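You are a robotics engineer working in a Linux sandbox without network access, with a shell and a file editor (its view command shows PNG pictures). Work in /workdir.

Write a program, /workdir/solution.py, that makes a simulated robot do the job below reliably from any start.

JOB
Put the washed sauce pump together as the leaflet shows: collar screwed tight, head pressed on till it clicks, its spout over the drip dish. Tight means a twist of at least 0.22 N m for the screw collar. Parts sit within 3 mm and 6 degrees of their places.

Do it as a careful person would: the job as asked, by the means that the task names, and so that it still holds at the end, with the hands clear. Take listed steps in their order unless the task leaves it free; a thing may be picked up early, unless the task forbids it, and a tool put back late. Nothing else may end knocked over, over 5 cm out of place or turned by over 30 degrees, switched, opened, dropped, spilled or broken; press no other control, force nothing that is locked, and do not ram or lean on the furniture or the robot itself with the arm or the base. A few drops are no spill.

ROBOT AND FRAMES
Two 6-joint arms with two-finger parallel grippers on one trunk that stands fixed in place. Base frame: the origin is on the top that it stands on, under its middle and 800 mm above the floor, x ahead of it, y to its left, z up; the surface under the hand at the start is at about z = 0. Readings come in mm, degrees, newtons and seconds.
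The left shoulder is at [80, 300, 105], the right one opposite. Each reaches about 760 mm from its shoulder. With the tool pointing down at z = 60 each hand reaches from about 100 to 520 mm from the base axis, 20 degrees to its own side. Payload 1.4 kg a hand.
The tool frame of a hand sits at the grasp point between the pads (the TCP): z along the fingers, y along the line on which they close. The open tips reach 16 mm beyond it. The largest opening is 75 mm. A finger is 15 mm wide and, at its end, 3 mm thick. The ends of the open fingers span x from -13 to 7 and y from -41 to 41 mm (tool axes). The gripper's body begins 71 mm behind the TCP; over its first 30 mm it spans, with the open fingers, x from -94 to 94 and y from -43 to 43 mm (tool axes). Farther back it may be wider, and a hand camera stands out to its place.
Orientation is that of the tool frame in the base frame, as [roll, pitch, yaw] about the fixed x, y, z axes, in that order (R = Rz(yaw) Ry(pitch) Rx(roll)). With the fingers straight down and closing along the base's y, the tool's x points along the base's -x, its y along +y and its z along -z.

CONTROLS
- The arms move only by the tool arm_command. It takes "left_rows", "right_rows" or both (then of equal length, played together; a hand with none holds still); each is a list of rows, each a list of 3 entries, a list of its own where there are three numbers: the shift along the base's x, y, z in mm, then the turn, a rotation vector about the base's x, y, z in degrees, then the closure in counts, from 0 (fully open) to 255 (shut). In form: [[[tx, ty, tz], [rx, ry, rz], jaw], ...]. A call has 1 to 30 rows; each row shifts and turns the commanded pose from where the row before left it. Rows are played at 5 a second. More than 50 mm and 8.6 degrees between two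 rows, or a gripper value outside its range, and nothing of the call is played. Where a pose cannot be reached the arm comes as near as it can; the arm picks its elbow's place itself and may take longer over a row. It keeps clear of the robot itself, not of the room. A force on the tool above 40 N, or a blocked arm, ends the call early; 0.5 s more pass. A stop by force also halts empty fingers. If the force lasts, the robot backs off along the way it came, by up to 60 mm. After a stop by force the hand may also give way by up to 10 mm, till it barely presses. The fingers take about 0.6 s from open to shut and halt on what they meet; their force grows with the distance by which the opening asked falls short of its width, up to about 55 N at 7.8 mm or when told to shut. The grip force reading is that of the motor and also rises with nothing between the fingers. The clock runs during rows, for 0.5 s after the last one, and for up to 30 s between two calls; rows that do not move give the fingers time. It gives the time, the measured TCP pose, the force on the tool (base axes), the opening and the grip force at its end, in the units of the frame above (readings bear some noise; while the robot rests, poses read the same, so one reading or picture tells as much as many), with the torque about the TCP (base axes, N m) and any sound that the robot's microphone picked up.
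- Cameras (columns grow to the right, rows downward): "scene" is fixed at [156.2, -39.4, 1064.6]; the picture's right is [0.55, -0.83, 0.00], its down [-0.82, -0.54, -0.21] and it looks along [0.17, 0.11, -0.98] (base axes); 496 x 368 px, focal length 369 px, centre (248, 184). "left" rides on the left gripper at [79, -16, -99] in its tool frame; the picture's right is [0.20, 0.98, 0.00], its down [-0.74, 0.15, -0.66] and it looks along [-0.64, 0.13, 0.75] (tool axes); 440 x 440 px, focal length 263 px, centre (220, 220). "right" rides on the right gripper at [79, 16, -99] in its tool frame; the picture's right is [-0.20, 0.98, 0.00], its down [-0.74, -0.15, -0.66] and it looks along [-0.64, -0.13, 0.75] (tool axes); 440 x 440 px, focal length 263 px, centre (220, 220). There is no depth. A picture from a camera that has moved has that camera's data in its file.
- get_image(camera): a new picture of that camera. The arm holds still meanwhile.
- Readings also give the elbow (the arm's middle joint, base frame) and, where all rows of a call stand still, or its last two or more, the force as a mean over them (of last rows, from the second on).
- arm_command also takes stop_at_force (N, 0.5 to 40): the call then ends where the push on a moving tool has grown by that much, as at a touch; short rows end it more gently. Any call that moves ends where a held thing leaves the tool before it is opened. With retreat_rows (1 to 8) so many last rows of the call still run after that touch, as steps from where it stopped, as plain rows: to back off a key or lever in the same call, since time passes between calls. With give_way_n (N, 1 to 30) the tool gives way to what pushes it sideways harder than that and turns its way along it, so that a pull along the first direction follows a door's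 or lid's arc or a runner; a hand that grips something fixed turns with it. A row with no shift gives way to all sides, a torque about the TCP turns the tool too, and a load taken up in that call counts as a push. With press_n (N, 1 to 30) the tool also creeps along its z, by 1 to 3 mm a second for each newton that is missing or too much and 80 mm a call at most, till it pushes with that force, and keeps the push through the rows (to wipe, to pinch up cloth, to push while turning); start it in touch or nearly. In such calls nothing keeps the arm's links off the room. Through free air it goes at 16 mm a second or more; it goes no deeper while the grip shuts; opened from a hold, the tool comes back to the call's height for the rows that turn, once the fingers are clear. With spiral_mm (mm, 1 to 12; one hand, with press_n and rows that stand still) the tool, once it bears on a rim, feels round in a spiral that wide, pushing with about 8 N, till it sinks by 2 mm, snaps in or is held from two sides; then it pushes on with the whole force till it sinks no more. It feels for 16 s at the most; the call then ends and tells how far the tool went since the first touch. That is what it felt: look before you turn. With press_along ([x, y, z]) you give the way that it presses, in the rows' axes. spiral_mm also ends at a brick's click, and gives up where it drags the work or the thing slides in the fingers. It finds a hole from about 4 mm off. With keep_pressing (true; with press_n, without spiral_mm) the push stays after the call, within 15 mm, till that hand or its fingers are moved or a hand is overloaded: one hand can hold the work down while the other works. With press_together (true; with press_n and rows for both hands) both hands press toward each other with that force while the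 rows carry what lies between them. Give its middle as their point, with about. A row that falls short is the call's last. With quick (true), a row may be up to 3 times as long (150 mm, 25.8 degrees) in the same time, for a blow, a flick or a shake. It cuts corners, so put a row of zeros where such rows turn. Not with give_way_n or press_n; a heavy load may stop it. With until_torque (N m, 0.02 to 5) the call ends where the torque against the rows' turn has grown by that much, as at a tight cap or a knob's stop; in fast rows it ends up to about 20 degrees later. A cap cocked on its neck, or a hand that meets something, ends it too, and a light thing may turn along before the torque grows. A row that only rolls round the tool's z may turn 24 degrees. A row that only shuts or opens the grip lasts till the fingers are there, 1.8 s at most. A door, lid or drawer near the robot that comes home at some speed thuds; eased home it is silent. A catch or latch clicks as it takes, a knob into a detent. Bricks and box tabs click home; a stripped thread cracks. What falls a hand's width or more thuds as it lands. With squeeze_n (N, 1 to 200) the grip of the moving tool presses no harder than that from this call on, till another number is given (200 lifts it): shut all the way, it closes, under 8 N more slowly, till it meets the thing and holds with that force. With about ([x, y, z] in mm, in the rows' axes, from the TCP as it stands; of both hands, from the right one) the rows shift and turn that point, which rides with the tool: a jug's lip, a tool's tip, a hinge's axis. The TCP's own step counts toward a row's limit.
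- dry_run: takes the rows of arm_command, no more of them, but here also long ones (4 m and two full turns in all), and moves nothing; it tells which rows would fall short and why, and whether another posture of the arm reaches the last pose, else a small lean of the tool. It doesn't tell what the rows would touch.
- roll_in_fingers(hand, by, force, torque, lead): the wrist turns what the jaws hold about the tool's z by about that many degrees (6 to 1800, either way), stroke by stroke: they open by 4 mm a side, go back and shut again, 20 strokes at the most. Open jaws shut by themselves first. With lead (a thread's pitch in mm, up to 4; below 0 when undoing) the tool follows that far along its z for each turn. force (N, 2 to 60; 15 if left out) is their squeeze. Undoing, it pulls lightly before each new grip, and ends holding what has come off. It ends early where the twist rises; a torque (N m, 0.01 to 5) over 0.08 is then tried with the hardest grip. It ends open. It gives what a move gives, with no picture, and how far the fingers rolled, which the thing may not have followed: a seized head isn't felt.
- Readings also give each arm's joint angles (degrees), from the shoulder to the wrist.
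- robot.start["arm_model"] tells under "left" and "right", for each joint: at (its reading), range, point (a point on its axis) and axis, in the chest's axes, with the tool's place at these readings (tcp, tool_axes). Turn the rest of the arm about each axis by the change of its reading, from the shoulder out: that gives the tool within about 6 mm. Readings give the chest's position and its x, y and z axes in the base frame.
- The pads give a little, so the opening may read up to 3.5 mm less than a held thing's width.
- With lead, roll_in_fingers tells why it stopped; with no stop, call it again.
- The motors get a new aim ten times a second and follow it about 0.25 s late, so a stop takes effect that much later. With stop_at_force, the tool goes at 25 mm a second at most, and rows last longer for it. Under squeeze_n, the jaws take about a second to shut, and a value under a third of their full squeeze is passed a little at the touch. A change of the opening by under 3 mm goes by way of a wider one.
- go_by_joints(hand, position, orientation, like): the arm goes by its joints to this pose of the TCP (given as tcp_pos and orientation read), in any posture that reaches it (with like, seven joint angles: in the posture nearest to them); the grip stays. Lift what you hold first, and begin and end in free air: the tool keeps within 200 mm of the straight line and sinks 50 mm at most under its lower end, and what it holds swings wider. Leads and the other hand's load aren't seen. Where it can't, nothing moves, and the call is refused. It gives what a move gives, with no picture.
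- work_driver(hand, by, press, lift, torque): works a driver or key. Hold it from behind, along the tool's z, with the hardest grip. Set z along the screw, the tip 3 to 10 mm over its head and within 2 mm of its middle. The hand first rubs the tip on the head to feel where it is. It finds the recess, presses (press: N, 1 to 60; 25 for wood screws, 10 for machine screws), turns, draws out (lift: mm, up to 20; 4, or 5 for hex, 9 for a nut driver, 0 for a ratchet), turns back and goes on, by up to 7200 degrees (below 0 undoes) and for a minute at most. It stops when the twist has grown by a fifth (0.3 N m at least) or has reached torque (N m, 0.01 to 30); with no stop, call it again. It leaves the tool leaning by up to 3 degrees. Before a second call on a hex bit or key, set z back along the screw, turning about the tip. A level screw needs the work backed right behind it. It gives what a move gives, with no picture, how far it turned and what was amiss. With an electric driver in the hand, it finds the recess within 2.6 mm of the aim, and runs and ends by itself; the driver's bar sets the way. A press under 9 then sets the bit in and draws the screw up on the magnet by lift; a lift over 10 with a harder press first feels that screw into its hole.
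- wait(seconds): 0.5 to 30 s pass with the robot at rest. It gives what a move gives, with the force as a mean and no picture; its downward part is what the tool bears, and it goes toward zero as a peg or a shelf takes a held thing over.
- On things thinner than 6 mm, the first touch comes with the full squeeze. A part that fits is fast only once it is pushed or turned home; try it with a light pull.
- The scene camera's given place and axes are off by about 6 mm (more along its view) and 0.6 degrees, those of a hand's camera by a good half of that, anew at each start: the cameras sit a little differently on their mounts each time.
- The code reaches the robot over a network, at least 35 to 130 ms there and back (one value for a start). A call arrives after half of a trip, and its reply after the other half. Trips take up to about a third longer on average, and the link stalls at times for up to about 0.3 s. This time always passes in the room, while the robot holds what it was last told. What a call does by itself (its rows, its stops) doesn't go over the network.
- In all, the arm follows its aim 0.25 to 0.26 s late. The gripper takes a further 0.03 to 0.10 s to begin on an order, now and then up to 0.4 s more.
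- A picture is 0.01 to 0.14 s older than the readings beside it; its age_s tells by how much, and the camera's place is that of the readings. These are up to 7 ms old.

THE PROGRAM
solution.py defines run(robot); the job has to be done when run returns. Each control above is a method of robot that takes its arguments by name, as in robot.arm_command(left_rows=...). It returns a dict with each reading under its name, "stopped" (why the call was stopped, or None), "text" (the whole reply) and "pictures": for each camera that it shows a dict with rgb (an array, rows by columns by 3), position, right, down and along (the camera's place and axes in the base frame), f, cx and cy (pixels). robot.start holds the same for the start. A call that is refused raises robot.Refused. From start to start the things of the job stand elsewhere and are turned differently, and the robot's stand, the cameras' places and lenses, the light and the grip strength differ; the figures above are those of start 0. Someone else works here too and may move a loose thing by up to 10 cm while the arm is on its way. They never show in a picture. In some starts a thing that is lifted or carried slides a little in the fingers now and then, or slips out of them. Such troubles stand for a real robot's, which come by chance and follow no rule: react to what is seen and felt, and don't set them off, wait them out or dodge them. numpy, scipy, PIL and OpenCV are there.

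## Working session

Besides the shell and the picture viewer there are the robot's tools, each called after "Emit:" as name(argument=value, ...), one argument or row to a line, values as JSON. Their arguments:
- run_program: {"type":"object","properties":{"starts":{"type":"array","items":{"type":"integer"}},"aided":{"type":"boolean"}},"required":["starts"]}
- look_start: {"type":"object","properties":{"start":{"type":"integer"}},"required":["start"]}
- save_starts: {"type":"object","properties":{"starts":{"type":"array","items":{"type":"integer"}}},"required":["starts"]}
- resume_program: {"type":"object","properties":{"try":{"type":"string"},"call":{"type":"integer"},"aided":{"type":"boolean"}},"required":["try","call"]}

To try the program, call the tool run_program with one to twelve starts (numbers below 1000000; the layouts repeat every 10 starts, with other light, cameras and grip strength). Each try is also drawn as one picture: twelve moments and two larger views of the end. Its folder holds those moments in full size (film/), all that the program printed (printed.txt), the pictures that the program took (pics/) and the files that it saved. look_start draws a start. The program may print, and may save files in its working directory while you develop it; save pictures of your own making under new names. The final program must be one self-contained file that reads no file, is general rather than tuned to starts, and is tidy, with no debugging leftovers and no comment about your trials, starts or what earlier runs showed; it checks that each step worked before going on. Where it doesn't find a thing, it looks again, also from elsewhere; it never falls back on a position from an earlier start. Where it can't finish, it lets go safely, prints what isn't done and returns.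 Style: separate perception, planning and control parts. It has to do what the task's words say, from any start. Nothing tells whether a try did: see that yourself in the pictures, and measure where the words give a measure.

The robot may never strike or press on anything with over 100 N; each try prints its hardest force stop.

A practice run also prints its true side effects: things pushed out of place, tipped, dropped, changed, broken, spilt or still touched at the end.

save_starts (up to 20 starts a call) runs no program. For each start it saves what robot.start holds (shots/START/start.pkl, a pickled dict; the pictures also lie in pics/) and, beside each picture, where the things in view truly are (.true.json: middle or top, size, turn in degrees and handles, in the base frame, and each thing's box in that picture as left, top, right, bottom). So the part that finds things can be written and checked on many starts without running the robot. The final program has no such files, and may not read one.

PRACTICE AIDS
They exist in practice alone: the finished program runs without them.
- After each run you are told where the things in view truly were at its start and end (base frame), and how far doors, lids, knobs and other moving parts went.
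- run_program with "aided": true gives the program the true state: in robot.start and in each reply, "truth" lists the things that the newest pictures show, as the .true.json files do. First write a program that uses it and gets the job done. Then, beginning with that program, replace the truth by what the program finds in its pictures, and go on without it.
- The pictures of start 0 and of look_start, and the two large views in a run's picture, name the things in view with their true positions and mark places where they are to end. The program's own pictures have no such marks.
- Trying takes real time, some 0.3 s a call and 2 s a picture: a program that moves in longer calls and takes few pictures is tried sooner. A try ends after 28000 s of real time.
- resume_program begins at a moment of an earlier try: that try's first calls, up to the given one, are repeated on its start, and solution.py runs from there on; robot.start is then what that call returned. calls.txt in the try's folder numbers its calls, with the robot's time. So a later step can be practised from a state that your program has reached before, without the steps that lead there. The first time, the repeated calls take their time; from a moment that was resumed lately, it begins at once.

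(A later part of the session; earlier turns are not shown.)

Emit:
run_program(
  starts=[0,1,2,3,4,5,6,7,8,9,10,16],
  aided=true,
)

```text
start 0: the program ran to its end; ended at 83 s after 41 calls; force stops 0; side effects: none; picture: runs/009_start0/film.png
truly, at the start (base frame, mm): sauce pump stand middle [314.0, -145.0, 97.0], turned -97.0 degrees; pump lid middle [509.0, 227.0, 68.0], turned 60.0 degrees; pump barrel middle [524.0, -59.0, 63.0], turned -173.0 degrees; return spring middle [398.0, 302.0, 68.0], turned -128.0 degrees; piston middle [470.0, -85.0, 86.0], turned -155.0 degrees; drip dish middle [284.0, 197.0, 64.0], turned 83.0 degrees; screw collar middle [283.0, 19.0, 63.0], turned 178.0 degrees; pump head middle [370.0, 205.0, 80.0], turned 0.0 degrees; bun bottom middle [421.0, -317.0, 28.0]; dial middle [340.0, 400.0, 96.0], turned to 0.0 degrees (shut 0.0, open 355.0); bun bottom middle [318.0, -318.0, 28.0]; kitchen timer middle [340.0, 400.0, 65.0], turned -65.0 degrees; pump drying board middle [392.0, 140.0, 66.0], turned -90.0 degrees; tomato slice middle [445.0, -430.0, 22.0]; tongs middle [557.0, 389.0, 63.0], turned -2.0 degrees; tomato slice middle [310.0, -444.0, 22.0]
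truly, at the end (base frame, mm): sauce pump stand middle [314.0, -145.0, 97.0], turned -97.0 degrees; pump lid middle [509.0, 227.0, 68.0], turned 60.0 degrees; pump barrel middle [524.0, -59.0, 63.0], turned -173.0 degrees; valve ball middle [304.0, 116.0, 61.0], turned 5.0 degrees; return spring middle [398.0, 302.0, 68.0], turned -128.0 degrees; piston middle [470.0, -85.0, 86.0], turned -155.0 degrees; drip dish middle [284.0, 197.0, 64.0], turned 83.0 degrees; screw collar middle [283.0, 19.0, 63.0], turned 178.0 degrees; pump head middle [370.0, 205.0, 80.0], turned 0.0 degrees; dial middle [340.0, 400.0, 96.0], turned to 0.0 degrees (shut 0.0, open 355.0); kitchen timer middle [340.0, 400.0, 65.0], turned -65.0 degrees; pump drying board middle [392.0, 140.0, 66.0], turned -90.0 degrees; bun bottom middle [318.0, -318.0, 28.0]; bun bottom middle [421.0, -317.0, 28.0]; tongs middle [557.0, 389.0, 63.0], turned -2.0 degrees; tomato slice middle [310.0, -444.0, 22.0]
truly, parts that move: dial turns from 0 (shut) to 355 (open) degrees: 0 at the start, 0 to 0 on the way, 0 at the end
(384.9 137.5 48.0)(0.0 -0.0)-89

start 1: the program ran to its end; ended at 80 s after 41 calls; force stops 0; side effects: none; picture: runs/009_start1/film.png
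truly, at the start (base frame, mm): sauce pump stand middle [233.0, -108.0, 96.0], turned 24.0 degrees; pump lid middle [403.0, 266.0, 69.0], turned 68.0 degrees; pump barrel middle [366.0, -30.0, 92.0], turned -47.0 degrees; return spring middle [255.0, 365.0, 68.0], turned 106.0 degrees; piston middle [427.0, 24.0, 86.0], turned -86.0 degrees; drip dish middle [202.0, 252.0, 64.0], turned -89.0 degrees; screw collar middle [179.0, 85.0, 64.0], turned 17.0 degrees; pump head middle [270.0, 257.0, 80.0], turned 1.0 degrees; bun bottom middle [321.0, -267.0, 28.0]; tomato slice middle [345.0, -380.0, 22.0]; pump drying board middle [293.0, 193.0, 66.0], turned -89.0 degrees; tongs middle [457.0, 439.0, 63.0], turned -2.0 degrees; bun bottom middle [218.0, -268.0, 28.0]; part-fried beef patty middle [597.0, -278.0, 68.0]; bamboo board middle [276.0, -430.0, 10.0], turned -85.0 degrees; drip tray middle [526.0, -451.0, 23.0], slid to 0.0 (shut 0.0, open 85.0)
truly, at the end (base frame, mm): sauce pump stand middle [233.0, -108.0, 96.0], turned 24.0 degrees; pump lid middle [403.0, 266.0, 69.0], turned 68.0 degrees; pump barrel middle [366.0, -30.0, 92.0], turned -47.0 degrees; valve ball middle [302.0, 101.0, 61.0], turned -164.0 degrees; return spring middle [255.0, 365.0, 68.0], turned 106.0 degrees; piston middle [427.0, 24.0, 86.0], turned -86.0 degrees; drip dish middle [202.0, 252.0, 64.0], turned -89.0 degrees; screw collar middle [179.0, 85.0, 64.0], turned 17.0 degrees; pump head middle [270.0, 257.0, 80.0], turned 1.0 degrees; bun bottom middle [218.0, -268.0, 28.0]; dial middle [240.0, 450.0, 96.0], turned to 0.0 degrees (shut 0.0, open 355.0); bun bottom middle [321.0, -267.0, 28.0]; pump drying board middle [293.0, 193.0, 66.0], turned -89.0 degrees; kitchen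 timer middle [240.0, 450.0, 65.0], turned -65.0 degrees; tomato slice middle [345.0, -380.0, 22.0]; tongs middle [457.0, 439.0, 63.0], turned -2.0 degrees
truly, parts that move: drip tray slides from 0 (shut) to 85 (open) mm: 0 at the start, 0 to 0 on the way, 0 at the end; dial turns from 0 (shut) to 355 (open) degrees: 0 at the start, 0 to 0 on the way, 0 at the end
(293.5 191.7 48.0)(0.0 -0.0)-91

start 2: the program ran to its end; ended at 81 s after 42 calls; force stops 0; side effects: none; picture: runs/009_start2/film.png
truly, at the start (base frame, mm): sauce pump stand middle [340.0, -124.0, 98.0], turned -128.0 degrees; pump lid middle [410.0, 195.0, 69.0], turned -90.0 degrees; pump barrel middle [517.0, 109.0, 92.0], turned -21.0 degrees; valve ball middle [371.0, 75.0, 61.0], turned 41.0 degrees; return spring middle [321.0, 75.0, 74.0], turned -168.0 degrees; piston middle [460.0, 85.0, 92.0], turned -33.0 degrees; drip dish middle [244.0, 276.0, 63.0], turned 100.0 degrees; screw collar middle [228.0, 66.0, 64.0], turned 145.0 degrees; pump head middle [320.0, 205.0, 80.0], turned 0.0 degrees; bun bottom middle [371.0, -317.0, 28.0]; tongs middle [507.0, 389.0, 63.0], turned -2.0 degrees; kitchen timer middle [290.0, 400.0, 65.0], turned -65.0 degrees; bun bottom middle [268.0, -318.0, 28.0]; tomato slice middle [395.0, -430.0, 22.0]; pump drying board middle [342.0, 140.0, 66.0], turned -90.0 degrees; bamboo board middle [326.0, -480.0, 10.0], turned -85.0 degrees
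truly, at the end (base frame, mm): sauce pump stand middle [340.0, -124.0, 98.0], turned -128.0 degrees; pump lid middle [410.0, 195.0, 69.0], turned -90.0 degrees; pump barrel middle [517.0, 109.0, 92.0], turned -21.0 degrees; valve ball middle [371.0, 75.0, 61.0], turned 41.0 degrees; return spring middle [321.0, 75.0, 74.0], turned -168.0 degrees; piston middle [460.0, 85.0, 92.0], turned -33.0 degrees; drip dish middle [244.0, 276.0, 63.0], turned 100.0 degrees; screw collar middle [228.0, 66.0, 64.0], turned 145.0 degrees; pump head middle [320.0, 205.0, 80.0], turned 0.0 degrees; dial middle [290.0, 400.0, 96.0], turned to 0.0 degrees (shut 0.0, open 355.0); kitchen timer middle [290.0, 400.0, 65.0], turned -65.0 degrees; bun bottom middle [268.0, -318.0, 28.0]; bun bottom middle [371.0, -317.0, 28.0]; pump drying board middle [342.0, 140.0, 66.0], turned -90.0 degrees; tomato slice middle [260.0, -444.0, 22.0]; tongs middle [507.0, 389.0, 63.0], turned -2.0 degrees
truly, parts that move: dial turns from 0 (shut) to 355 (open) degrees: 0 at the start, 0 to 0 on the way, 0 at the end
(338.0 124.8 48.0)(0.0 -0.0)-91

start 3: the program ran to its end; ended at 81 s after 41 calls; force stops 0; side effects: none; picture: runs/009_start3/film.png
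truly, at the start (base frame, mm): sauce pump stand middle [355.0, -119.0, 98.0], turned -25.0 degrees; pump lid middle [456.0, 228.0, 68.0], turned -107.0 degrees; pump barrel middle [433.0, 106.0, 98.0], turned 75.0 degrees; valve ball middle [269.0, 38.0, 61.0], turned 54.0 degrees; return spring middle [269.0, 78.0, 74.0], turned 25.0 degrees; piston middle [494.0, -11.0, 86.0], turned -76.0 degrees; drip dish middle [269.0, 268.0, 64.0], turned 73.0 degrees; screw collar middle [365.0, 118.0, 64.0], turned -2.0 degrees; pump head middle [329.0, 222.0, 80.0], turned -6.0 degrees; bun bottom middle [371.0, -317.0, 28.0]; tongs middle [507.0, 389.0, 63.0], turned -2.0 degrees; dial middle [290.0, 400.0, 96.0], turned to 0.0 degrees (shut 0.0, open 355.0); kitchen timer middle [290.0, 400.0, 65.0], turned -65.0 degrees; bun bottom middle [268.0, -318.0, 28.0]; pump drying board middle [344.0, 155.0, 66.0], turned -96.0 degrees; tomato slice middle [395.0, -430.0, 22.0]
truly, at the end (base frame, mm): sauce pump stand middle [355.0, -119.0, 98.0], turned -25.0 degrees; pump lid middle [456.0, 228.0, 68.0], turned -107.0 degrees; pump barrel middle [433.0, 106.0, 98.0], turned 75.0 degrees; valve ball middle [269.0, 38.0, 61.0], turned 54.0 degrees; return spring middle [269.0, 78.0, 74.0], turned 25.0 degrees; piston middle [494.0, -11.0, 86.0], turned -76.0 degrees; drip dish middle [269.0, 268.0, 64.0], turned 73.0 degrees; screw collar middle [365.0, 118.0, 64.0], turned -2.0 degrees; pump head middle [329.0, 222.0, 80.0], turned -6.0 degrees; dial middle [290.0, 400.0, 96.0], turned to 0.0 degrees (shut 0.0, open 355.0); kitchen timer middle [290.0, 400.0, 65.0], turned -65.0 degrees; pump drying board middle [344.0, 155.0, 66.0], turned -96.0 degrees; bun bottom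 middle [371.0, -317.0, 28.0]; tongs middle [507.0, 389.0, 63.0], turned -2.0 degrees; bun bottom middle [268.0, -318.0, 28.0]; sauce pump leaflet middle [660.0, 85.0, 181.0], turned -90.0 degrees
truly, parts that move: dial turns from 0 (shut) to 355 (open) degrees: 0 at the start, 0 to 0 on the way, 0 at the end
(345.4 152.0 48.0)(0.0 -0.0)-96

start 4: the program ran to its end; ended at 84 s after 41 calls; force stops 0; side effects: none; picture: runs/009_start4/film.png
truly, at the start (base frame, mm): sauce pump stand middle [313.0, -106.0, 98.0], turned 174.0 degrees; pump lid middle [453.0, 203.0, 69.0], turned -92.0 degrees; pump barrel middle [551.0, -20.0, 92.0], turned -71.0 degrees; valve ball middle [378.0, 217.0, 61.0], turned -59.0 degrees; return spring middle [337.0, 128.0, 74.0], turned 172.0 degrees; piston middle [572.0, 33.0, 86.0], turned 144.0 degrees; drip dish middle [266.0, 186.0, 64.0], turned -99.0 degrees; screw collar middle [282.0, 55.0, 64.0], turned 126.0 degrees; pump head middle [312.0, 297.0, 62.0], turned -78.0 degrees; bun bottom middle [421.0, -317.0, 28.0]; dial middle [340.0, 400.0, 96.0], turned to 0.0 degrees (shut 0.0, open 355.0); bun bottom middle [318.0, -318.0, 28.0]; kitchen timer middle [340.0, 400.0, 65.0], turned -65.0 degrees; pump drying board middle [383.0, 150.0, 66.0], turned -92.0 degrees; tomato slice middle [445.0, -430.0, 22.0]; tongs middle [557.0, 389.0, 63.0], turned -2.0 degrees
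truly, at the end (base frame, mm): sauce pump stand middle [313.0, -106.0, 98.0], turned 174.0 degrees; pump lid middle [453.0, 203.0, 69.0], turned -92.0 degrees; pump barrel middle [551.0, -20.0, 92.0], turned -71.0 degrees; valve ball middle [378.0, 217.0, 61.0], turned -59.0 degrees; return spring middle [337.0, 128.0, 74.0], turned 172.0 degrees; piston middle [572.0, 33.0, 86.0], turned 144.0 degrees; drip dish middle [266.0, 186.0, 64.0], turned -99.0 degrees; screw collar middle [282.0, 55.0, 64.0], turned 126.0 degrees; pump head middle [312.0, 297.0, 62.0], turned -78.0 degrees; dial middle [340.0, 400.0, 96.0], turned to 0.0 degrees (shut 0.0, open 355.0); kitchen timer middle [340.0, 400.0, 65.0], turned -65.0 degrees; pump drying board middle [383.0, 150.0, 66.0], turned -92.0 degrees; bun bottom middle [318.0, -318.0, 28.0]; bun bottom middle [421.0, -317.0, 28.0]; tongs middle [557.0, 389.0, 63.0], turned -2.0 degrees; tomato slice middle [310.0, -444.0, 22.0]
truly, parts that move: dial turns from 0 (shut) to 355 (open) degrees: 0 at the start, 0 to 0 on the way, 0 at the end
(368.7 138.7 48.0)(0.0 -0.0)-91

start 5: the program ran to its end; ended at 83 s after 42 calls; force stops 0; side effects: none; picture: runs/009_start5/film.png
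truly, at the start (base frame, mm): sauce pump stand middle [325.0, -211.0, 96.0], turned -27.0 degrees; pump lid middle [410.0, 145.0, 69.0], turned -90.0 degrees; pump barrel middle [496.0, -133.0, 92.0], turned -111.0 degrees; return spring middle [354.0, 255.0, 68.0], turned 176.0 degrees; piston middle [509.0, -68.0, 86.0], turned 45.0 degrees; drip dish middle [271.0, 264.0, 58.0], turned 4.0 degrees; screw collar middle [232.0, 60.0, 64.0], turned -91.0 degrees; pump head middle [283.0, 149.0, 68.0], turned 100.0 degrees; bun bottom middle [371.0, -367.0, 28.0]; dial middle [290.0, 350.0, 96.0], turned to 0.0 degrees (shut 0.0, open 355.0); tongs middle [507.0, 339.0, 63.0], turned -2.0 degrees; kitchen timer middle [290.0, 350.0, 65.0], turned -65.0 degrees; bun bottom middle [268.0, -368.0, 28.0]; tomato slice middle [395.0, -480.0, 22.0]; pump drying board middle [342.0, 90.0, 66.0], turned -90.0 degrees; tomato slice middle [260.0, -494.0, 22.0]
truly, at the end (base frame, mm): sauce pump stand middle [325.0, -211.0, 96.0], turned -27.0 degrees; pump lid middle [410.0, 145.0, 69.0], turned -90.0 degrees; pump barrel middle [496.0, -133.0, 92.0], turned -111.0 degrees; valve ball middle [263.0, -67.0, 55.0], turned 144.0 degrees; return spring middle [354.0, 255.0, 68.0], turned 176.0 degrees; piston middle [509.0, -68.0, 86.0], turned 45.0 degrees; drip dish middle [271.0, 264.0, 58.0], turned 4.0 degrees; screw collar middle [232.0, 60.0, 64.0], turned -91.0 degrees; pump head middle [283.0, 149.0, 68.0], turned 100.0 degrees; dial middle [290.0, 350.0, 96.0], turned to 0.0 degrees (shut 0.0, open 355.0); kitchen timer middle [290.0, 350.0, 65.0], turned -65.0 degrees; pump drying board middle [342.0, 90.0, 66.0], turned -90.0 degrees; bun bottom middle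 [268.0, -368.0, 28.0]; tongs middle [507.0, 339.0, 63.0], turned -2.0 degrees; bun bottom middle [371.0, -367.0, 28.0]; tomato slice middle [260.0, -494.0, 22.0]
truly, parts that move: dial turns from 0 (shut) to 355 (open) degrees: 0 at the start, 0 to 0 on the way, 0 at the end
(346.1 83.6 48.0)(0.0 0.0)-90

start 6: the program ran to its end; ended at 83 s after 41 calls; force stops 0; side effects: none; picture: runs/009_start6/film.png
truly, at the start (base frame, mm): sauce pump stand middle [252.0, -130.0, 98.0], turned -90.0 degrees; pump lid middle [360.0, 145.0, 69.0], turned -90.0 degrees; pump barrel middle [437.0, -91.0, 92.0], turned 108.0 degrees; valve ball middle [317.0, -47.0, 55.0], turned 139.0 degrees; return spring middle [184.0, 97.0, 74.0], turned -106.0 degrees; piston middle [475.0, 17.0, 86.0], turned 68.0 degrees; drip dish middle [199.0, 231.0, 62.0], turned -12.0 degrees; screw collar middle [204.0, 15.0, 64.0], turned -90.0 degrees; pump head middle [270.0, 155.0, 80.0], turned 0.0 degrees; tongs middle [457.0, 339.0, 63.0], turned -2.0 degrees; bun bottom middle [321.0, -367.0, 28.0]; dial middle [240.0, 350.0, 96.0], turned to 0.0 degrees (shut 0.0, open 355.0); kitchen timer middle [240.0, 350.0, 65.0], turned -65.0 degrees; tomato slice middle [345.0, -480.0, 22.0]; part-fried beef patty middle [597.0, -378.0, 68.0]; pump drying board middle [292.0, 90.0, 66.0], turned -90.0 degrees
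truly, at the end (base frame, mm): sauce pump stand middle [252.0, -130.0, 98.0], turned -90.0 degrees; pump lid middle [360.0, 145.0, 69.0], turned -90.0 degrees; pump barrel middle [437.0, -91.0, 92.0], turned 108.0 degrees; valve ball middle [317.0, -47.0, 55.0], turned 139.0 degrees; return spring middle [184.0, 97.0, 74.0], turned -106.0 degrees; piston middle [475.0, 17.0, 86.0], turned 68.0 degrees; drip dish middle [199.0, 231.0, 62.0], turned -12.0 degrees; screw collar middle [204.0, 15.0, 64.0], turned -90.0 degrees; pump head middle [270.0, 155.0, 80.0], turned 0.0 degrees; dial middle [240.0, 350.0, 96.0], turned to 0.0 degrees (shut 0.0, open 355.0); kitchen timer middle [240.0, 350.0, 65.0], turned -65.0 degrees; pump drying board middle [292.0, 90.0, 66.0], turned -90.0 degrees; tongs middle [457.0, 339.0, 63.0], turned -2.0 degrees; bun bottom middle [218.0, -368.0, 28.0]; bun bottom middle [321.0, -367.0, 28.0]; sauce pump leaflet middle [610.0, 35.0, 181.0], turned -90.0 degrees
truly, parts that move: dial turns from 0 (shut) to 355 (open) degrees: 0 at the start, 0 to 0 on the way, 0 at the end; drip tray slides from 0 (shut) to 85 (open) mm: 0 at the start, 0 to 0 on the way, 0 at the end
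(285.1 76.0 48.0)(0.0 -0.0)-90

start 7: the program ran to its end; ended at 88 s after 42 calls; force stops 0; side effects: none; picture: runs/009_start7/film.png
truly, at the start (base frame, mm): sauce pump stand middle [340.0, -168.0, 98.0], turned -142.0 degrees; pump lid middle [408.0, 141.0, 69.0], turned -90.0 degrees; pump barrel middle [461.0, -13.0, 98.0], turned 67.0 degrees; return spring middle [226.0, -19.0, 74.0], turned 152.0 degrees; piston middle [523.0, 143.0, 86.0], turned 1.0 degrees; drip dish middle [244.0, 232.0, 61.0], turned 8.0 degrees; screw collar middle [241.0, 106.0, 64.0], turned 162.0 degrees; pump head middle [318.0, 151.0, 80.0], turned 0.0 degrees; bun bottom middle [371.0, -367.0, 28.0]; dial middle [290.0, 350.0, 96.0], turned to 0.0 degrees (shut 0.0, open 355.0); tongs middle [507.0, 339.0, 63.0], turned -2.0 degrees; kitchen timer middle [290.0, 350.0, 65.0], turned -65.0 degrees; bun bottom middle [268.0, -368.0, 28.0]; tomato slice middle [395.0, -480.0, 22.0]; pump drying board middle [340.0, 86.0, 66.0], turned -90.0 degrees; bamboo board middle [326.0, -530.0, 10.0], turned -85.0 degrees
truly, at the end (base frame, mm): sauce pump stand middle [340.0, -168.0, 98.0], turned -142.0 degrees; pump lid middle [408.0, 141.0, 69.0], turned -90.0 degrees; pump barrel middle [461.0, -13.0, 98.0], turned 67.0 degrees; valve ball middle [346.0, 34.0, 61.0], turned 29.0 degrees; return spring middle [226.0, -19.0, 74.0], turned 152.0 degrees; piston middle [523.0, 143.0, 86.0], turned 1.0 degrees; drip dish middle [244.0, 232.0, 61.0], turned 8.0 degrees; screw collar middle [241.0, 106.0, 64.0], turned 162.0 degrees; pump head middle [318.0, 151.0, 80.0], turned 0.0 degrees; dial middle [290.0, 350.0, 96.0], turned to 0.0 degrees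 (shut 0.0, open 355.0); pump drying board middle [340.0, 86.0, 66.0], turned -90.0 degrees; kitchen timer middle [290.0, 350.0, 65.0], turned -65.0 degrees; sauce pump leaflet middle [660.0, 35.0, 181.0], turned -90.0 degrees; tongs middle [507.0, 339.0, 63.0], turned -2.0 degrees
truly, parts that move: dial turns from 0 (shut) to 355 (open) degrees: 0 at the start, 0 to 0 on the way, 0 at the end
(336.4 81.0 48.0)(-0.0 0.0)-89

start 8: the program ran to its end; ended at 75 s after 42 calls; force stops 0; side effects: none; picture: runs/009_start8/film.png
truly, at the start (base frame, mm): sauce pump stand middle [255.0, -137.0, 98.0], turned -88.0 degrees; pump lid middle [377.0, 163.0, 69.0], turned -151.0 degrees; pump barrel middle [438.0, -104.0, 92.0], turned 124.0 degrees; return spring middle [265.0, 278.0, 68.0], turned 178.0 degrees; piston middle [458.0, -32.0, 86.0], turned 66.0 degrees; drip dish middle [202.0, 150.0, 64.0], turned -90.0 degrees; screw collar middle [194.0, 254.0, 58.0], turned 56.0 degrees; pump head middle [270.0, 155.0, 80.0], turned 0.0 degrees; tongs middle [457.0, 339.0, 63.0], turned -2.0 degrees; bun bottom middle [321.0, -367.0, 28.0]; kitchen timer middle [240.0, 350.0, 65.0], turned -65.0 degrees; tomato slice middle [345.0, -480.0, 22.0]; bun bottom middle [218.0, -368.0, 28.0]; part-fried beef patty middle [597.0, -378.0, 68.0]; pump drying board middle [292.0, 90.0, 66.0], turned -90.0 degrees; bamboo board middle [276.0, -530.0, 10.0], turned -85.0 degrees
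truly, at the end (base frame, mm): sauce pump stand middle [255.0, -137.0, 98.0], turned -88.0 degrees; pump lid middle [377.0, 163.0, 69.0], turned -151.0 degrees; pump barrel middle [438.0, -104.0, 92.0], turned 124.0 degrees; valve ball middle [194.0, -44.0, 55.0], turned -140.0 degrees; return spring middle [265.0, 278.0, 68.0], turned 178.0 degrees; piston middle [458.0, -32.0, 86.0], turned 66.0 degrees; drip dish middle [202.0, 150.0, 64.0], turned -90.0 degrees; screw collar middle [194.0, 254.0, 58.0], turned 56.0 degrees; pump head middle [270.0, 155.0, 80.0], turned 0.0 degrees; dial middle [240.0, 350.0, 96.0], turned to 0.0 degrees (shut 0.0, open 355.0); kitchen timer middle [240.0, 350.0, 65.0], turned -65.0 degrees; bun bottom middle [321.0, -367.0, 28.0]; bun bottom middle [218.0, -368.0, 28.0]; tongs middle [457.0, 339.0, 63.0], turned -2.0 degrees; pump drying board middle [292.0, 90.0, 66.0], turned -90.0 degrees; tomato slice middle [345.0, -480.0, 22.0]
truly, parts that move: dial turns from 0 (shut) to 355 (open) degrees: 0 at the start, 0 to 0 on the way, 0 at the end
(290.5 92.6 48.0)(-0.0 -0.0)-89

start 9: the program ran to its end; ended at 74 s after 39 calls; force stops 0; side effects: none; picture: runs/009_start9/film.png
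truly, at the start (base frame, mm): sauce pump stand middle [232.0, -123.0, 98.0], turned -94.0 degrees; pump lid middle [360.0, 145.0, 69.0], turned -90.0 degrees; pump barrel middle [416.0, -14.0, 98.0], turned 42.0 degrees; return spring middle [256.0, 67.0, 74.0], turned 153.0 degrees; piston middle [342.0, 43.0, 92.0], turned 129.0 degrees; drip dish middle [205.0, 188.0, 64.0], turned -91.0 degrees; screw collar middle [171.0, 13.0, 64.0], turned -48.0 degrees; pump head middle [270.0, 155.0, 80.0], turned 0.0 degrees; tongs middle [457.0, 339.0, 63.0], turned -2.0 degrees; bun bottom middle [321.0, -367.0, 28.0]; dial middle [240.0, 350.0, 96.0], turned to 0.0 degrees (shut 0.0, open 355.0); kitchen timer middle [240.0, 350.0, 65.0], turned -65.0 degrees; bun bottom middle [218.0, -368.0, 28.0]; tomato slice middle [345.0, -480.0, 22.0]; part-fried beef patty middle [597.0, -378.0, 68.0]; pump drying board middle [292.0, 90.0, 66.0], turned -90.0 degrees
truly, at the end (base frame, mm): sauce pump stand middle [232.0, -123.0, 98.0], turned -94.0 degrees; pump lid middle [360.0, 145.0, 69.0], turned -90.0 degrees; pump barrel middle [416.0, -14.0, 98.0], turned 42.0 degrees; return spring middle [256.0, 67.0, 74.0], turned 153.0 degrees; piston middle [342.0, 43.0, 92.0], turned 129.0 degrees; drip dish middle [205.0, 188.0, 64.0], turned -91.0 degrees; screw collar middle [171.0, 13.0, 64.0], turned -48.0 degrees; pump head middle [270.0, 155.0, 80.0], turned 0.0 degrees; dial middle [240.0, 350.0, 96.0], turned to 0.0 degrees (shut 0.0, open 355.0); kitchen timer middle [240.0, 350.0, 65.0], turned -65.0 degrees; sauce pump leaflet middle [610.0, 35.0, 181.0], turned -90.0 degrees; pump drying board middle [292.0, 90.0, 66.0], turned -90.0 degrees; tongs middle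 [457.0, 339.0, 63.0], turned -2.0 degrees; bun bottom middle [321.0, -367.0, 28.0]; part-fried beef patty middle [597.0, -378.0, 68.0]; bun bottom middle [218.0, -368.0, 28.0]
truly, parts that move: dial turns from 0 (shut) to 355 (open) degrees: 0 at the start, 0 to 0 on the way, 0 at the end
(self.belief.gaps[hand], opening or 0), floor):
             ~~~~~~~~~~~~~~~~~~~~~~~~~~~~~^^^^^^^^^^^^^^^^^^^^^^^^^^^^^^^^^^^^^^^^^^^^^^^^^^^^^^^^
  File "solution.py", line 949, in route
    raise Trouble(f"the {self.hand} arm finds no free way")
<run_path>.Trouble: the right arm finds no free way

start 10: the program ran to its end; ended at 80 s after 41 calls; force stops 0; side effects: none; picture: runs/009_start10/film.png
truly, at the start (base frame, mm): sauce pump stand middle [314.0, -145.0, 97.0], turned -97.0 degrees; pump lid middle [509.0, 227.0, 68.0], turned 60.0 degrees; pump barrel middle [524.0, -59.0, 63.0], turned -173.0 degrees; return spring middle [398.0, 302.0, 68.0], turned -128.0 degrees; piston middle [470.0, -85.0, 86.0], turned -155.0 degrees; drip dish middle [284.0, 197.0, 64.0], turned 83.0 degrees; screw collar middle [283.0, 19.0, 63.0], turned 178.0 degrees; pump head middle [370.0, 205.0, 80.0], turned 0.0 degrees; bun bottom middle [421.0, -317.0, 28.0]; dial middle [340.0, 400.0, 96.0], turned to 0.0 degrees (shut 0.0, open 355.0); bun bottom middle [318.0, -318.0, 28.0]; kitchen timer middle [340.0, 400.0, 65.0], turned -65.0 degrees; pump drying board middle [392.0, 140.0, 66.0], turned -90.0 degrees; tomato slice middle [445.0, -430.0, 22.0]; tongs middle [557.0, 389.0, 63.0], turned -2.0 degrees; tomato slice middle [310.0, -444.0, 22.0]
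truly, at the end (base frame, mm): sauce pump stand middle [314.0, -145.0, 97.0], turned -97.0 degrees; pump lid middle [509.0, 227.0, 68.0], turned 60.0 degrees; pump barrel middle [524.0, -59.0, 63.0], turned -173.0 degrees; return spring middle [398.0, 302.0, 68.0], turned -128.0 degrees; piston middle [470.0, -85.0, 86.0], turned -155.0 degrees; drip dish middle [284.0, 197.0, 64.0], turned 83.0 degrees; screw collar middle [283.0, 19.0, 63.0], turned 178.0 degrees; pump head middle [370.0, 205.0, 80.0], turned 0.0 degrees; dial middle [340.0, 400.0, 96.0], turned to 0.0 degrees (shut 0.0, open 355.0); kitchen timer middle [340.0, 400.0, 65.0], turned -65.0 degrees; pump drying board middle [392.0, 140.0, 66.0], turned -90.0 degrees; bun bottom middle [318.0, -318.0, 28.0]; bun bottom middle [421.0, -317.0, 28.0]; tongs middle [557.0, 389.0, 63.0], turned -2.0 degrees; tomato slice middle [445.0, -430.0, 22.0]
truly, parts that move: dial turns from 0 (shut) to 355 (open) degrees: 0 at the start, 0 to 0 on the way, 0 at the end
(386.0 130.4 48.0)(0.0 -0.0)-90

start 16: the program ran to its end; ended at 74 s after 40 calls; force stops 0; side effects: none; picture: runs/009_start16/film.png
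truly, at the start (base frame, mm): sauce pump stand middle [252.0, -130.0, 98.0], turned -90.0 degrees; pump lid middle [360.0, 145.0, 69.0], turned -90.0 degrees; pump barrel middle [437.0, -91.0, 92.0], turned 108.0 degrees; valve ball middle [317.0, -47.0, 55.0], turned 139.0 degrees; return spring middle [184.0, 97.0, 74.0], turned -106.0 degrees; piston middle [475.0, 17.0, 86.0], turned 68.0 degrees; drip dish middle [199.0, 231.0, 62.0], turned -12.0 degrees; screw collar middle [204.0, 15.0, 64.0], turned -90.0 degrees; pump head middle [270.0, 155.0, 80.0], turned 0.0 degrees; tongs middle [457.0, 339.0, 63.0], turned -2.0 degrees; bun bottom middle [321.0, -367.0, 28.0]; dial middle [240.0, 350.0, 96.0], turned to 0.0 degrees (shut 0.0, open 355.0); kitchen timer middle [240.0, 350.0, 65.0], turned -65.0 degrees; tomato slice middle [345.0, -480.0, 22.0]; part-fried beef patty middle [597.0, -378.0, 68.0]; pump drying board middle [292.0, 90.0, 66.0], turned -90.0 degrees
truly, at the end (base frame, mm): sauce pump stand middle [252.0, -130.0, 98.0], turned -90.0 degrees; pump lid middle [360.0, 145.0, 69.0], turned -90.0 degrees; pump barrel middle [437.0, -91.0, 92.0], turned 108.0 degrees; valve ball middle [317.0, -47.0, 55.0], turned 139.0 degrees; return spring middle [184.0, 97.0, 74.0], turned -106.0 degrees; piston middle [475.0, 17.0, 86.0], turned 68.0 degrees; drip dish middle [199.0, 231.0, 62.0], turned -12.0 degrees; screw collar middle [204.0, 15.0, 64.0], turned -90.0 degrees; pump head middle [270.0, 155.0, 80.0], turned 0.0 degrees; dial middle [240.0, 350.0, 96.0], turned to 0.0 degrees (shut 0.0, open 355.0); kitchen timer middle [240.0, 350.0, 65.0], turned -65.0 degrees; sauce pump leaflet middle [610.0, 35.0, 181.0], turned -90.0 degrees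; pump drying board middle [292.0, 90.0, 66.0], turned -90.0 degrees; tongs middle [457.0, 339.0, 63.0], turned -2.0 degrees; bun bottom middle [321.0, -367.0, 28.0]; part-fried beef patty middle [597.0, -378.0, 68.0]
truly, parts that move: dial turns from 0 (shut) to 355 (open) degrees: 0 at the start, 0 to 0 on the way, 0 at the end; drip tray slides from 0 (shut) to 85 (open) mm: 0 at the start, 0 to 0 on the way, 0 at the end
(288.9 82.3 48.0)(0.0 -0.0)-90
```

```bash
cd /workdir; ls -la . dev dev/src; wc -l dev/src/*; ls runs
```

```text
.:
total 116
drwxr-xr-x  7 agent agent  4096 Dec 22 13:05 .
drwxr-xr-x 22 root  root   4096 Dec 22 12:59 ..
drwxr-xr-x  4 agent agent  4096 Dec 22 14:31 dev
drwxr-xr-x  2 agent agent  4096 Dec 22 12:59 pics
drwxr-xr-x 31 agent agent  4096 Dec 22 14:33 runs
drwxr-xr-x 22 agent agent  4096 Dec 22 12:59 shots
-rw-r--r--  1 agent agent 85852 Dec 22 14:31 solution.py
drwxr-xr-x  3 agent agent  4096 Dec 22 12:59 start0

dev:
total 152
drwxr-xr-x 4 agent agent  4096 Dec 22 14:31 .
drwxr-xr-x 7 agent agent  4096 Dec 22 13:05 ..
-rw-r--r-- 1 agent agent  3115 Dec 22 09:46 ba.py
-rw-r--r-- 1 agent agent   174 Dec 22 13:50 build.sh
-rw-r--r-- 1 agent agent  1581 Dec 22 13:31 crops.py
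-rw-r--r-- 1 agent agent   640 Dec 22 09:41 data.py
-rw-r--r-- 1 agent agent 10159 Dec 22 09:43 edge0.py
-rw-r--r-- 1 agent agent  1364 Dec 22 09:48 err.py
-rw-r--r-- 1 agent agent  2909 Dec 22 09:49 err2.py
-rw-r--r-- 1 agent agent  1007 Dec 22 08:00 exp1.py
-rw-r--r-- 1 agent agent  2379 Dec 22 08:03 exp2.py
-rw-r--r-- 1 agent agent  1340 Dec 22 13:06 exp3.py
-rw-r--r-- 1 agent agent  2297 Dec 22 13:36 exp4.py
-rw-r--r-- 1 agent agent   928 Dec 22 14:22 exp5.py
-rw-r--r-- 1 agent agent   122 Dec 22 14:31 exp6.py
-rw-r--r-- 1 agent agent  1657 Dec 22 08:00 exp_base.py
-rw-r--r-- 1 agent agent  2201 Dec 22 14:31 fake.py
-rw-r--r-- 1 agent agent  2901 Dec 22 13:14 fing.py
-rw-r--r-- 1 agent agent  1028 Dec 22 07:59 k0.py
-rw-r--r-- 1 agent agent  2414 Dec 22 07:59 kin.py
-rw-r--r-- 1 agent agent   424 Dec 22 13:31 lib.py
-rw-r--r-- 1 agent agent    92 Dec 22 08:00 mk.sh
-rw-r--r-- 1 agent agent   858 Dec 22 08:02 mont.py
-rw-r--r-- 1 agent agent  1320 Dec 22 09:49 ortho.py
drwxr-xr-x 2 agent agent  4096 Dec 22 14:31 src
-rw-r--r-- 1 agent agent  1567 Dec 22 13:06 stiff.py
-rw-r--r-- 1 agent agent   498 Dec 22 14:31 t.py
-rw-r--r-- 1 agent agent  1469 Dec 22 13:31 t_ekf.py
-rw-r--r-- 1 agent agent  1377 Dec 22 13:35 t_plan.py
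-rw-r--r-- 1 agent agent   822 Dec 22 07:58 tab.py
-rw-r--r-- 1 agent agent   728 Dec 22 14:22 tp.py
-rw-r--r-- 1 agent agent  4003 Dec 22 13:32 tune.py
-rw-r--r-- 1 agent agent  1241 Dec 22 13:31 util.py
drwxr-xr-x 2 agent agent  4096 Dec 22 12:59 v
-rw-r--r-- 1 agent agent  7116 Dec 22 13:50 wrap.py

dev/src:
total 100
drwxr-xr-x 2 agent agent  4096 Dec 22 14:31 .
drwxr-xr-x 4 agent agent  4096 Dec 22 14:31 ..
-rw-r--r-- 1 agent agent  6872 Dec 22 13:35 10_base.py
-rw-r--r-- 1 agent agent  9819 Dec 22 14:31 20_shapes.py
-rw-r--r-- 1 agent agent  9501 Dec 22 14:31 30_picture.py
-rw-r--r-- 1 agent agent  9458 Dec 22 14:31 40_belief.py
-rw-r--r-- 1 agent agent  1135 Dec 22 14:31 50_find.py
-rw-r--r-- 1 agent agent 19513 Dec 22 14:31 60_plan.py
-rw-r--r-- 1 agent agent  6081 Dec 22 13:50 70_control.py
-rw-r--r-- 1 agent agent 14981 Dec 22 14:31 80_job.py
  199 dev/src/10_base.py
  216 dev/src/20_shapes.py
  185 dev/src/30_picture.py
  201 dev/src/40_belief.py
   19 dev/src/50_find.py
  385 dev/src/60_plan.py
  126 dev/src/70_control.py
  321 dev/src/80_job.py
 1652 total
002_start1
003_start8
004_start15
004_start3
004_start8
005_start8
006_start15
006_start3
007_start1
007_start2
007_start3
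007_start4
007_start5
007_start7
007_start8
007_start9
008_start8
009_start0
009_start1
009_start10
009_start16
009_start2
009_start3
009_start4
009_start5
009_start6
009_start7
009_start8
009_start9
```

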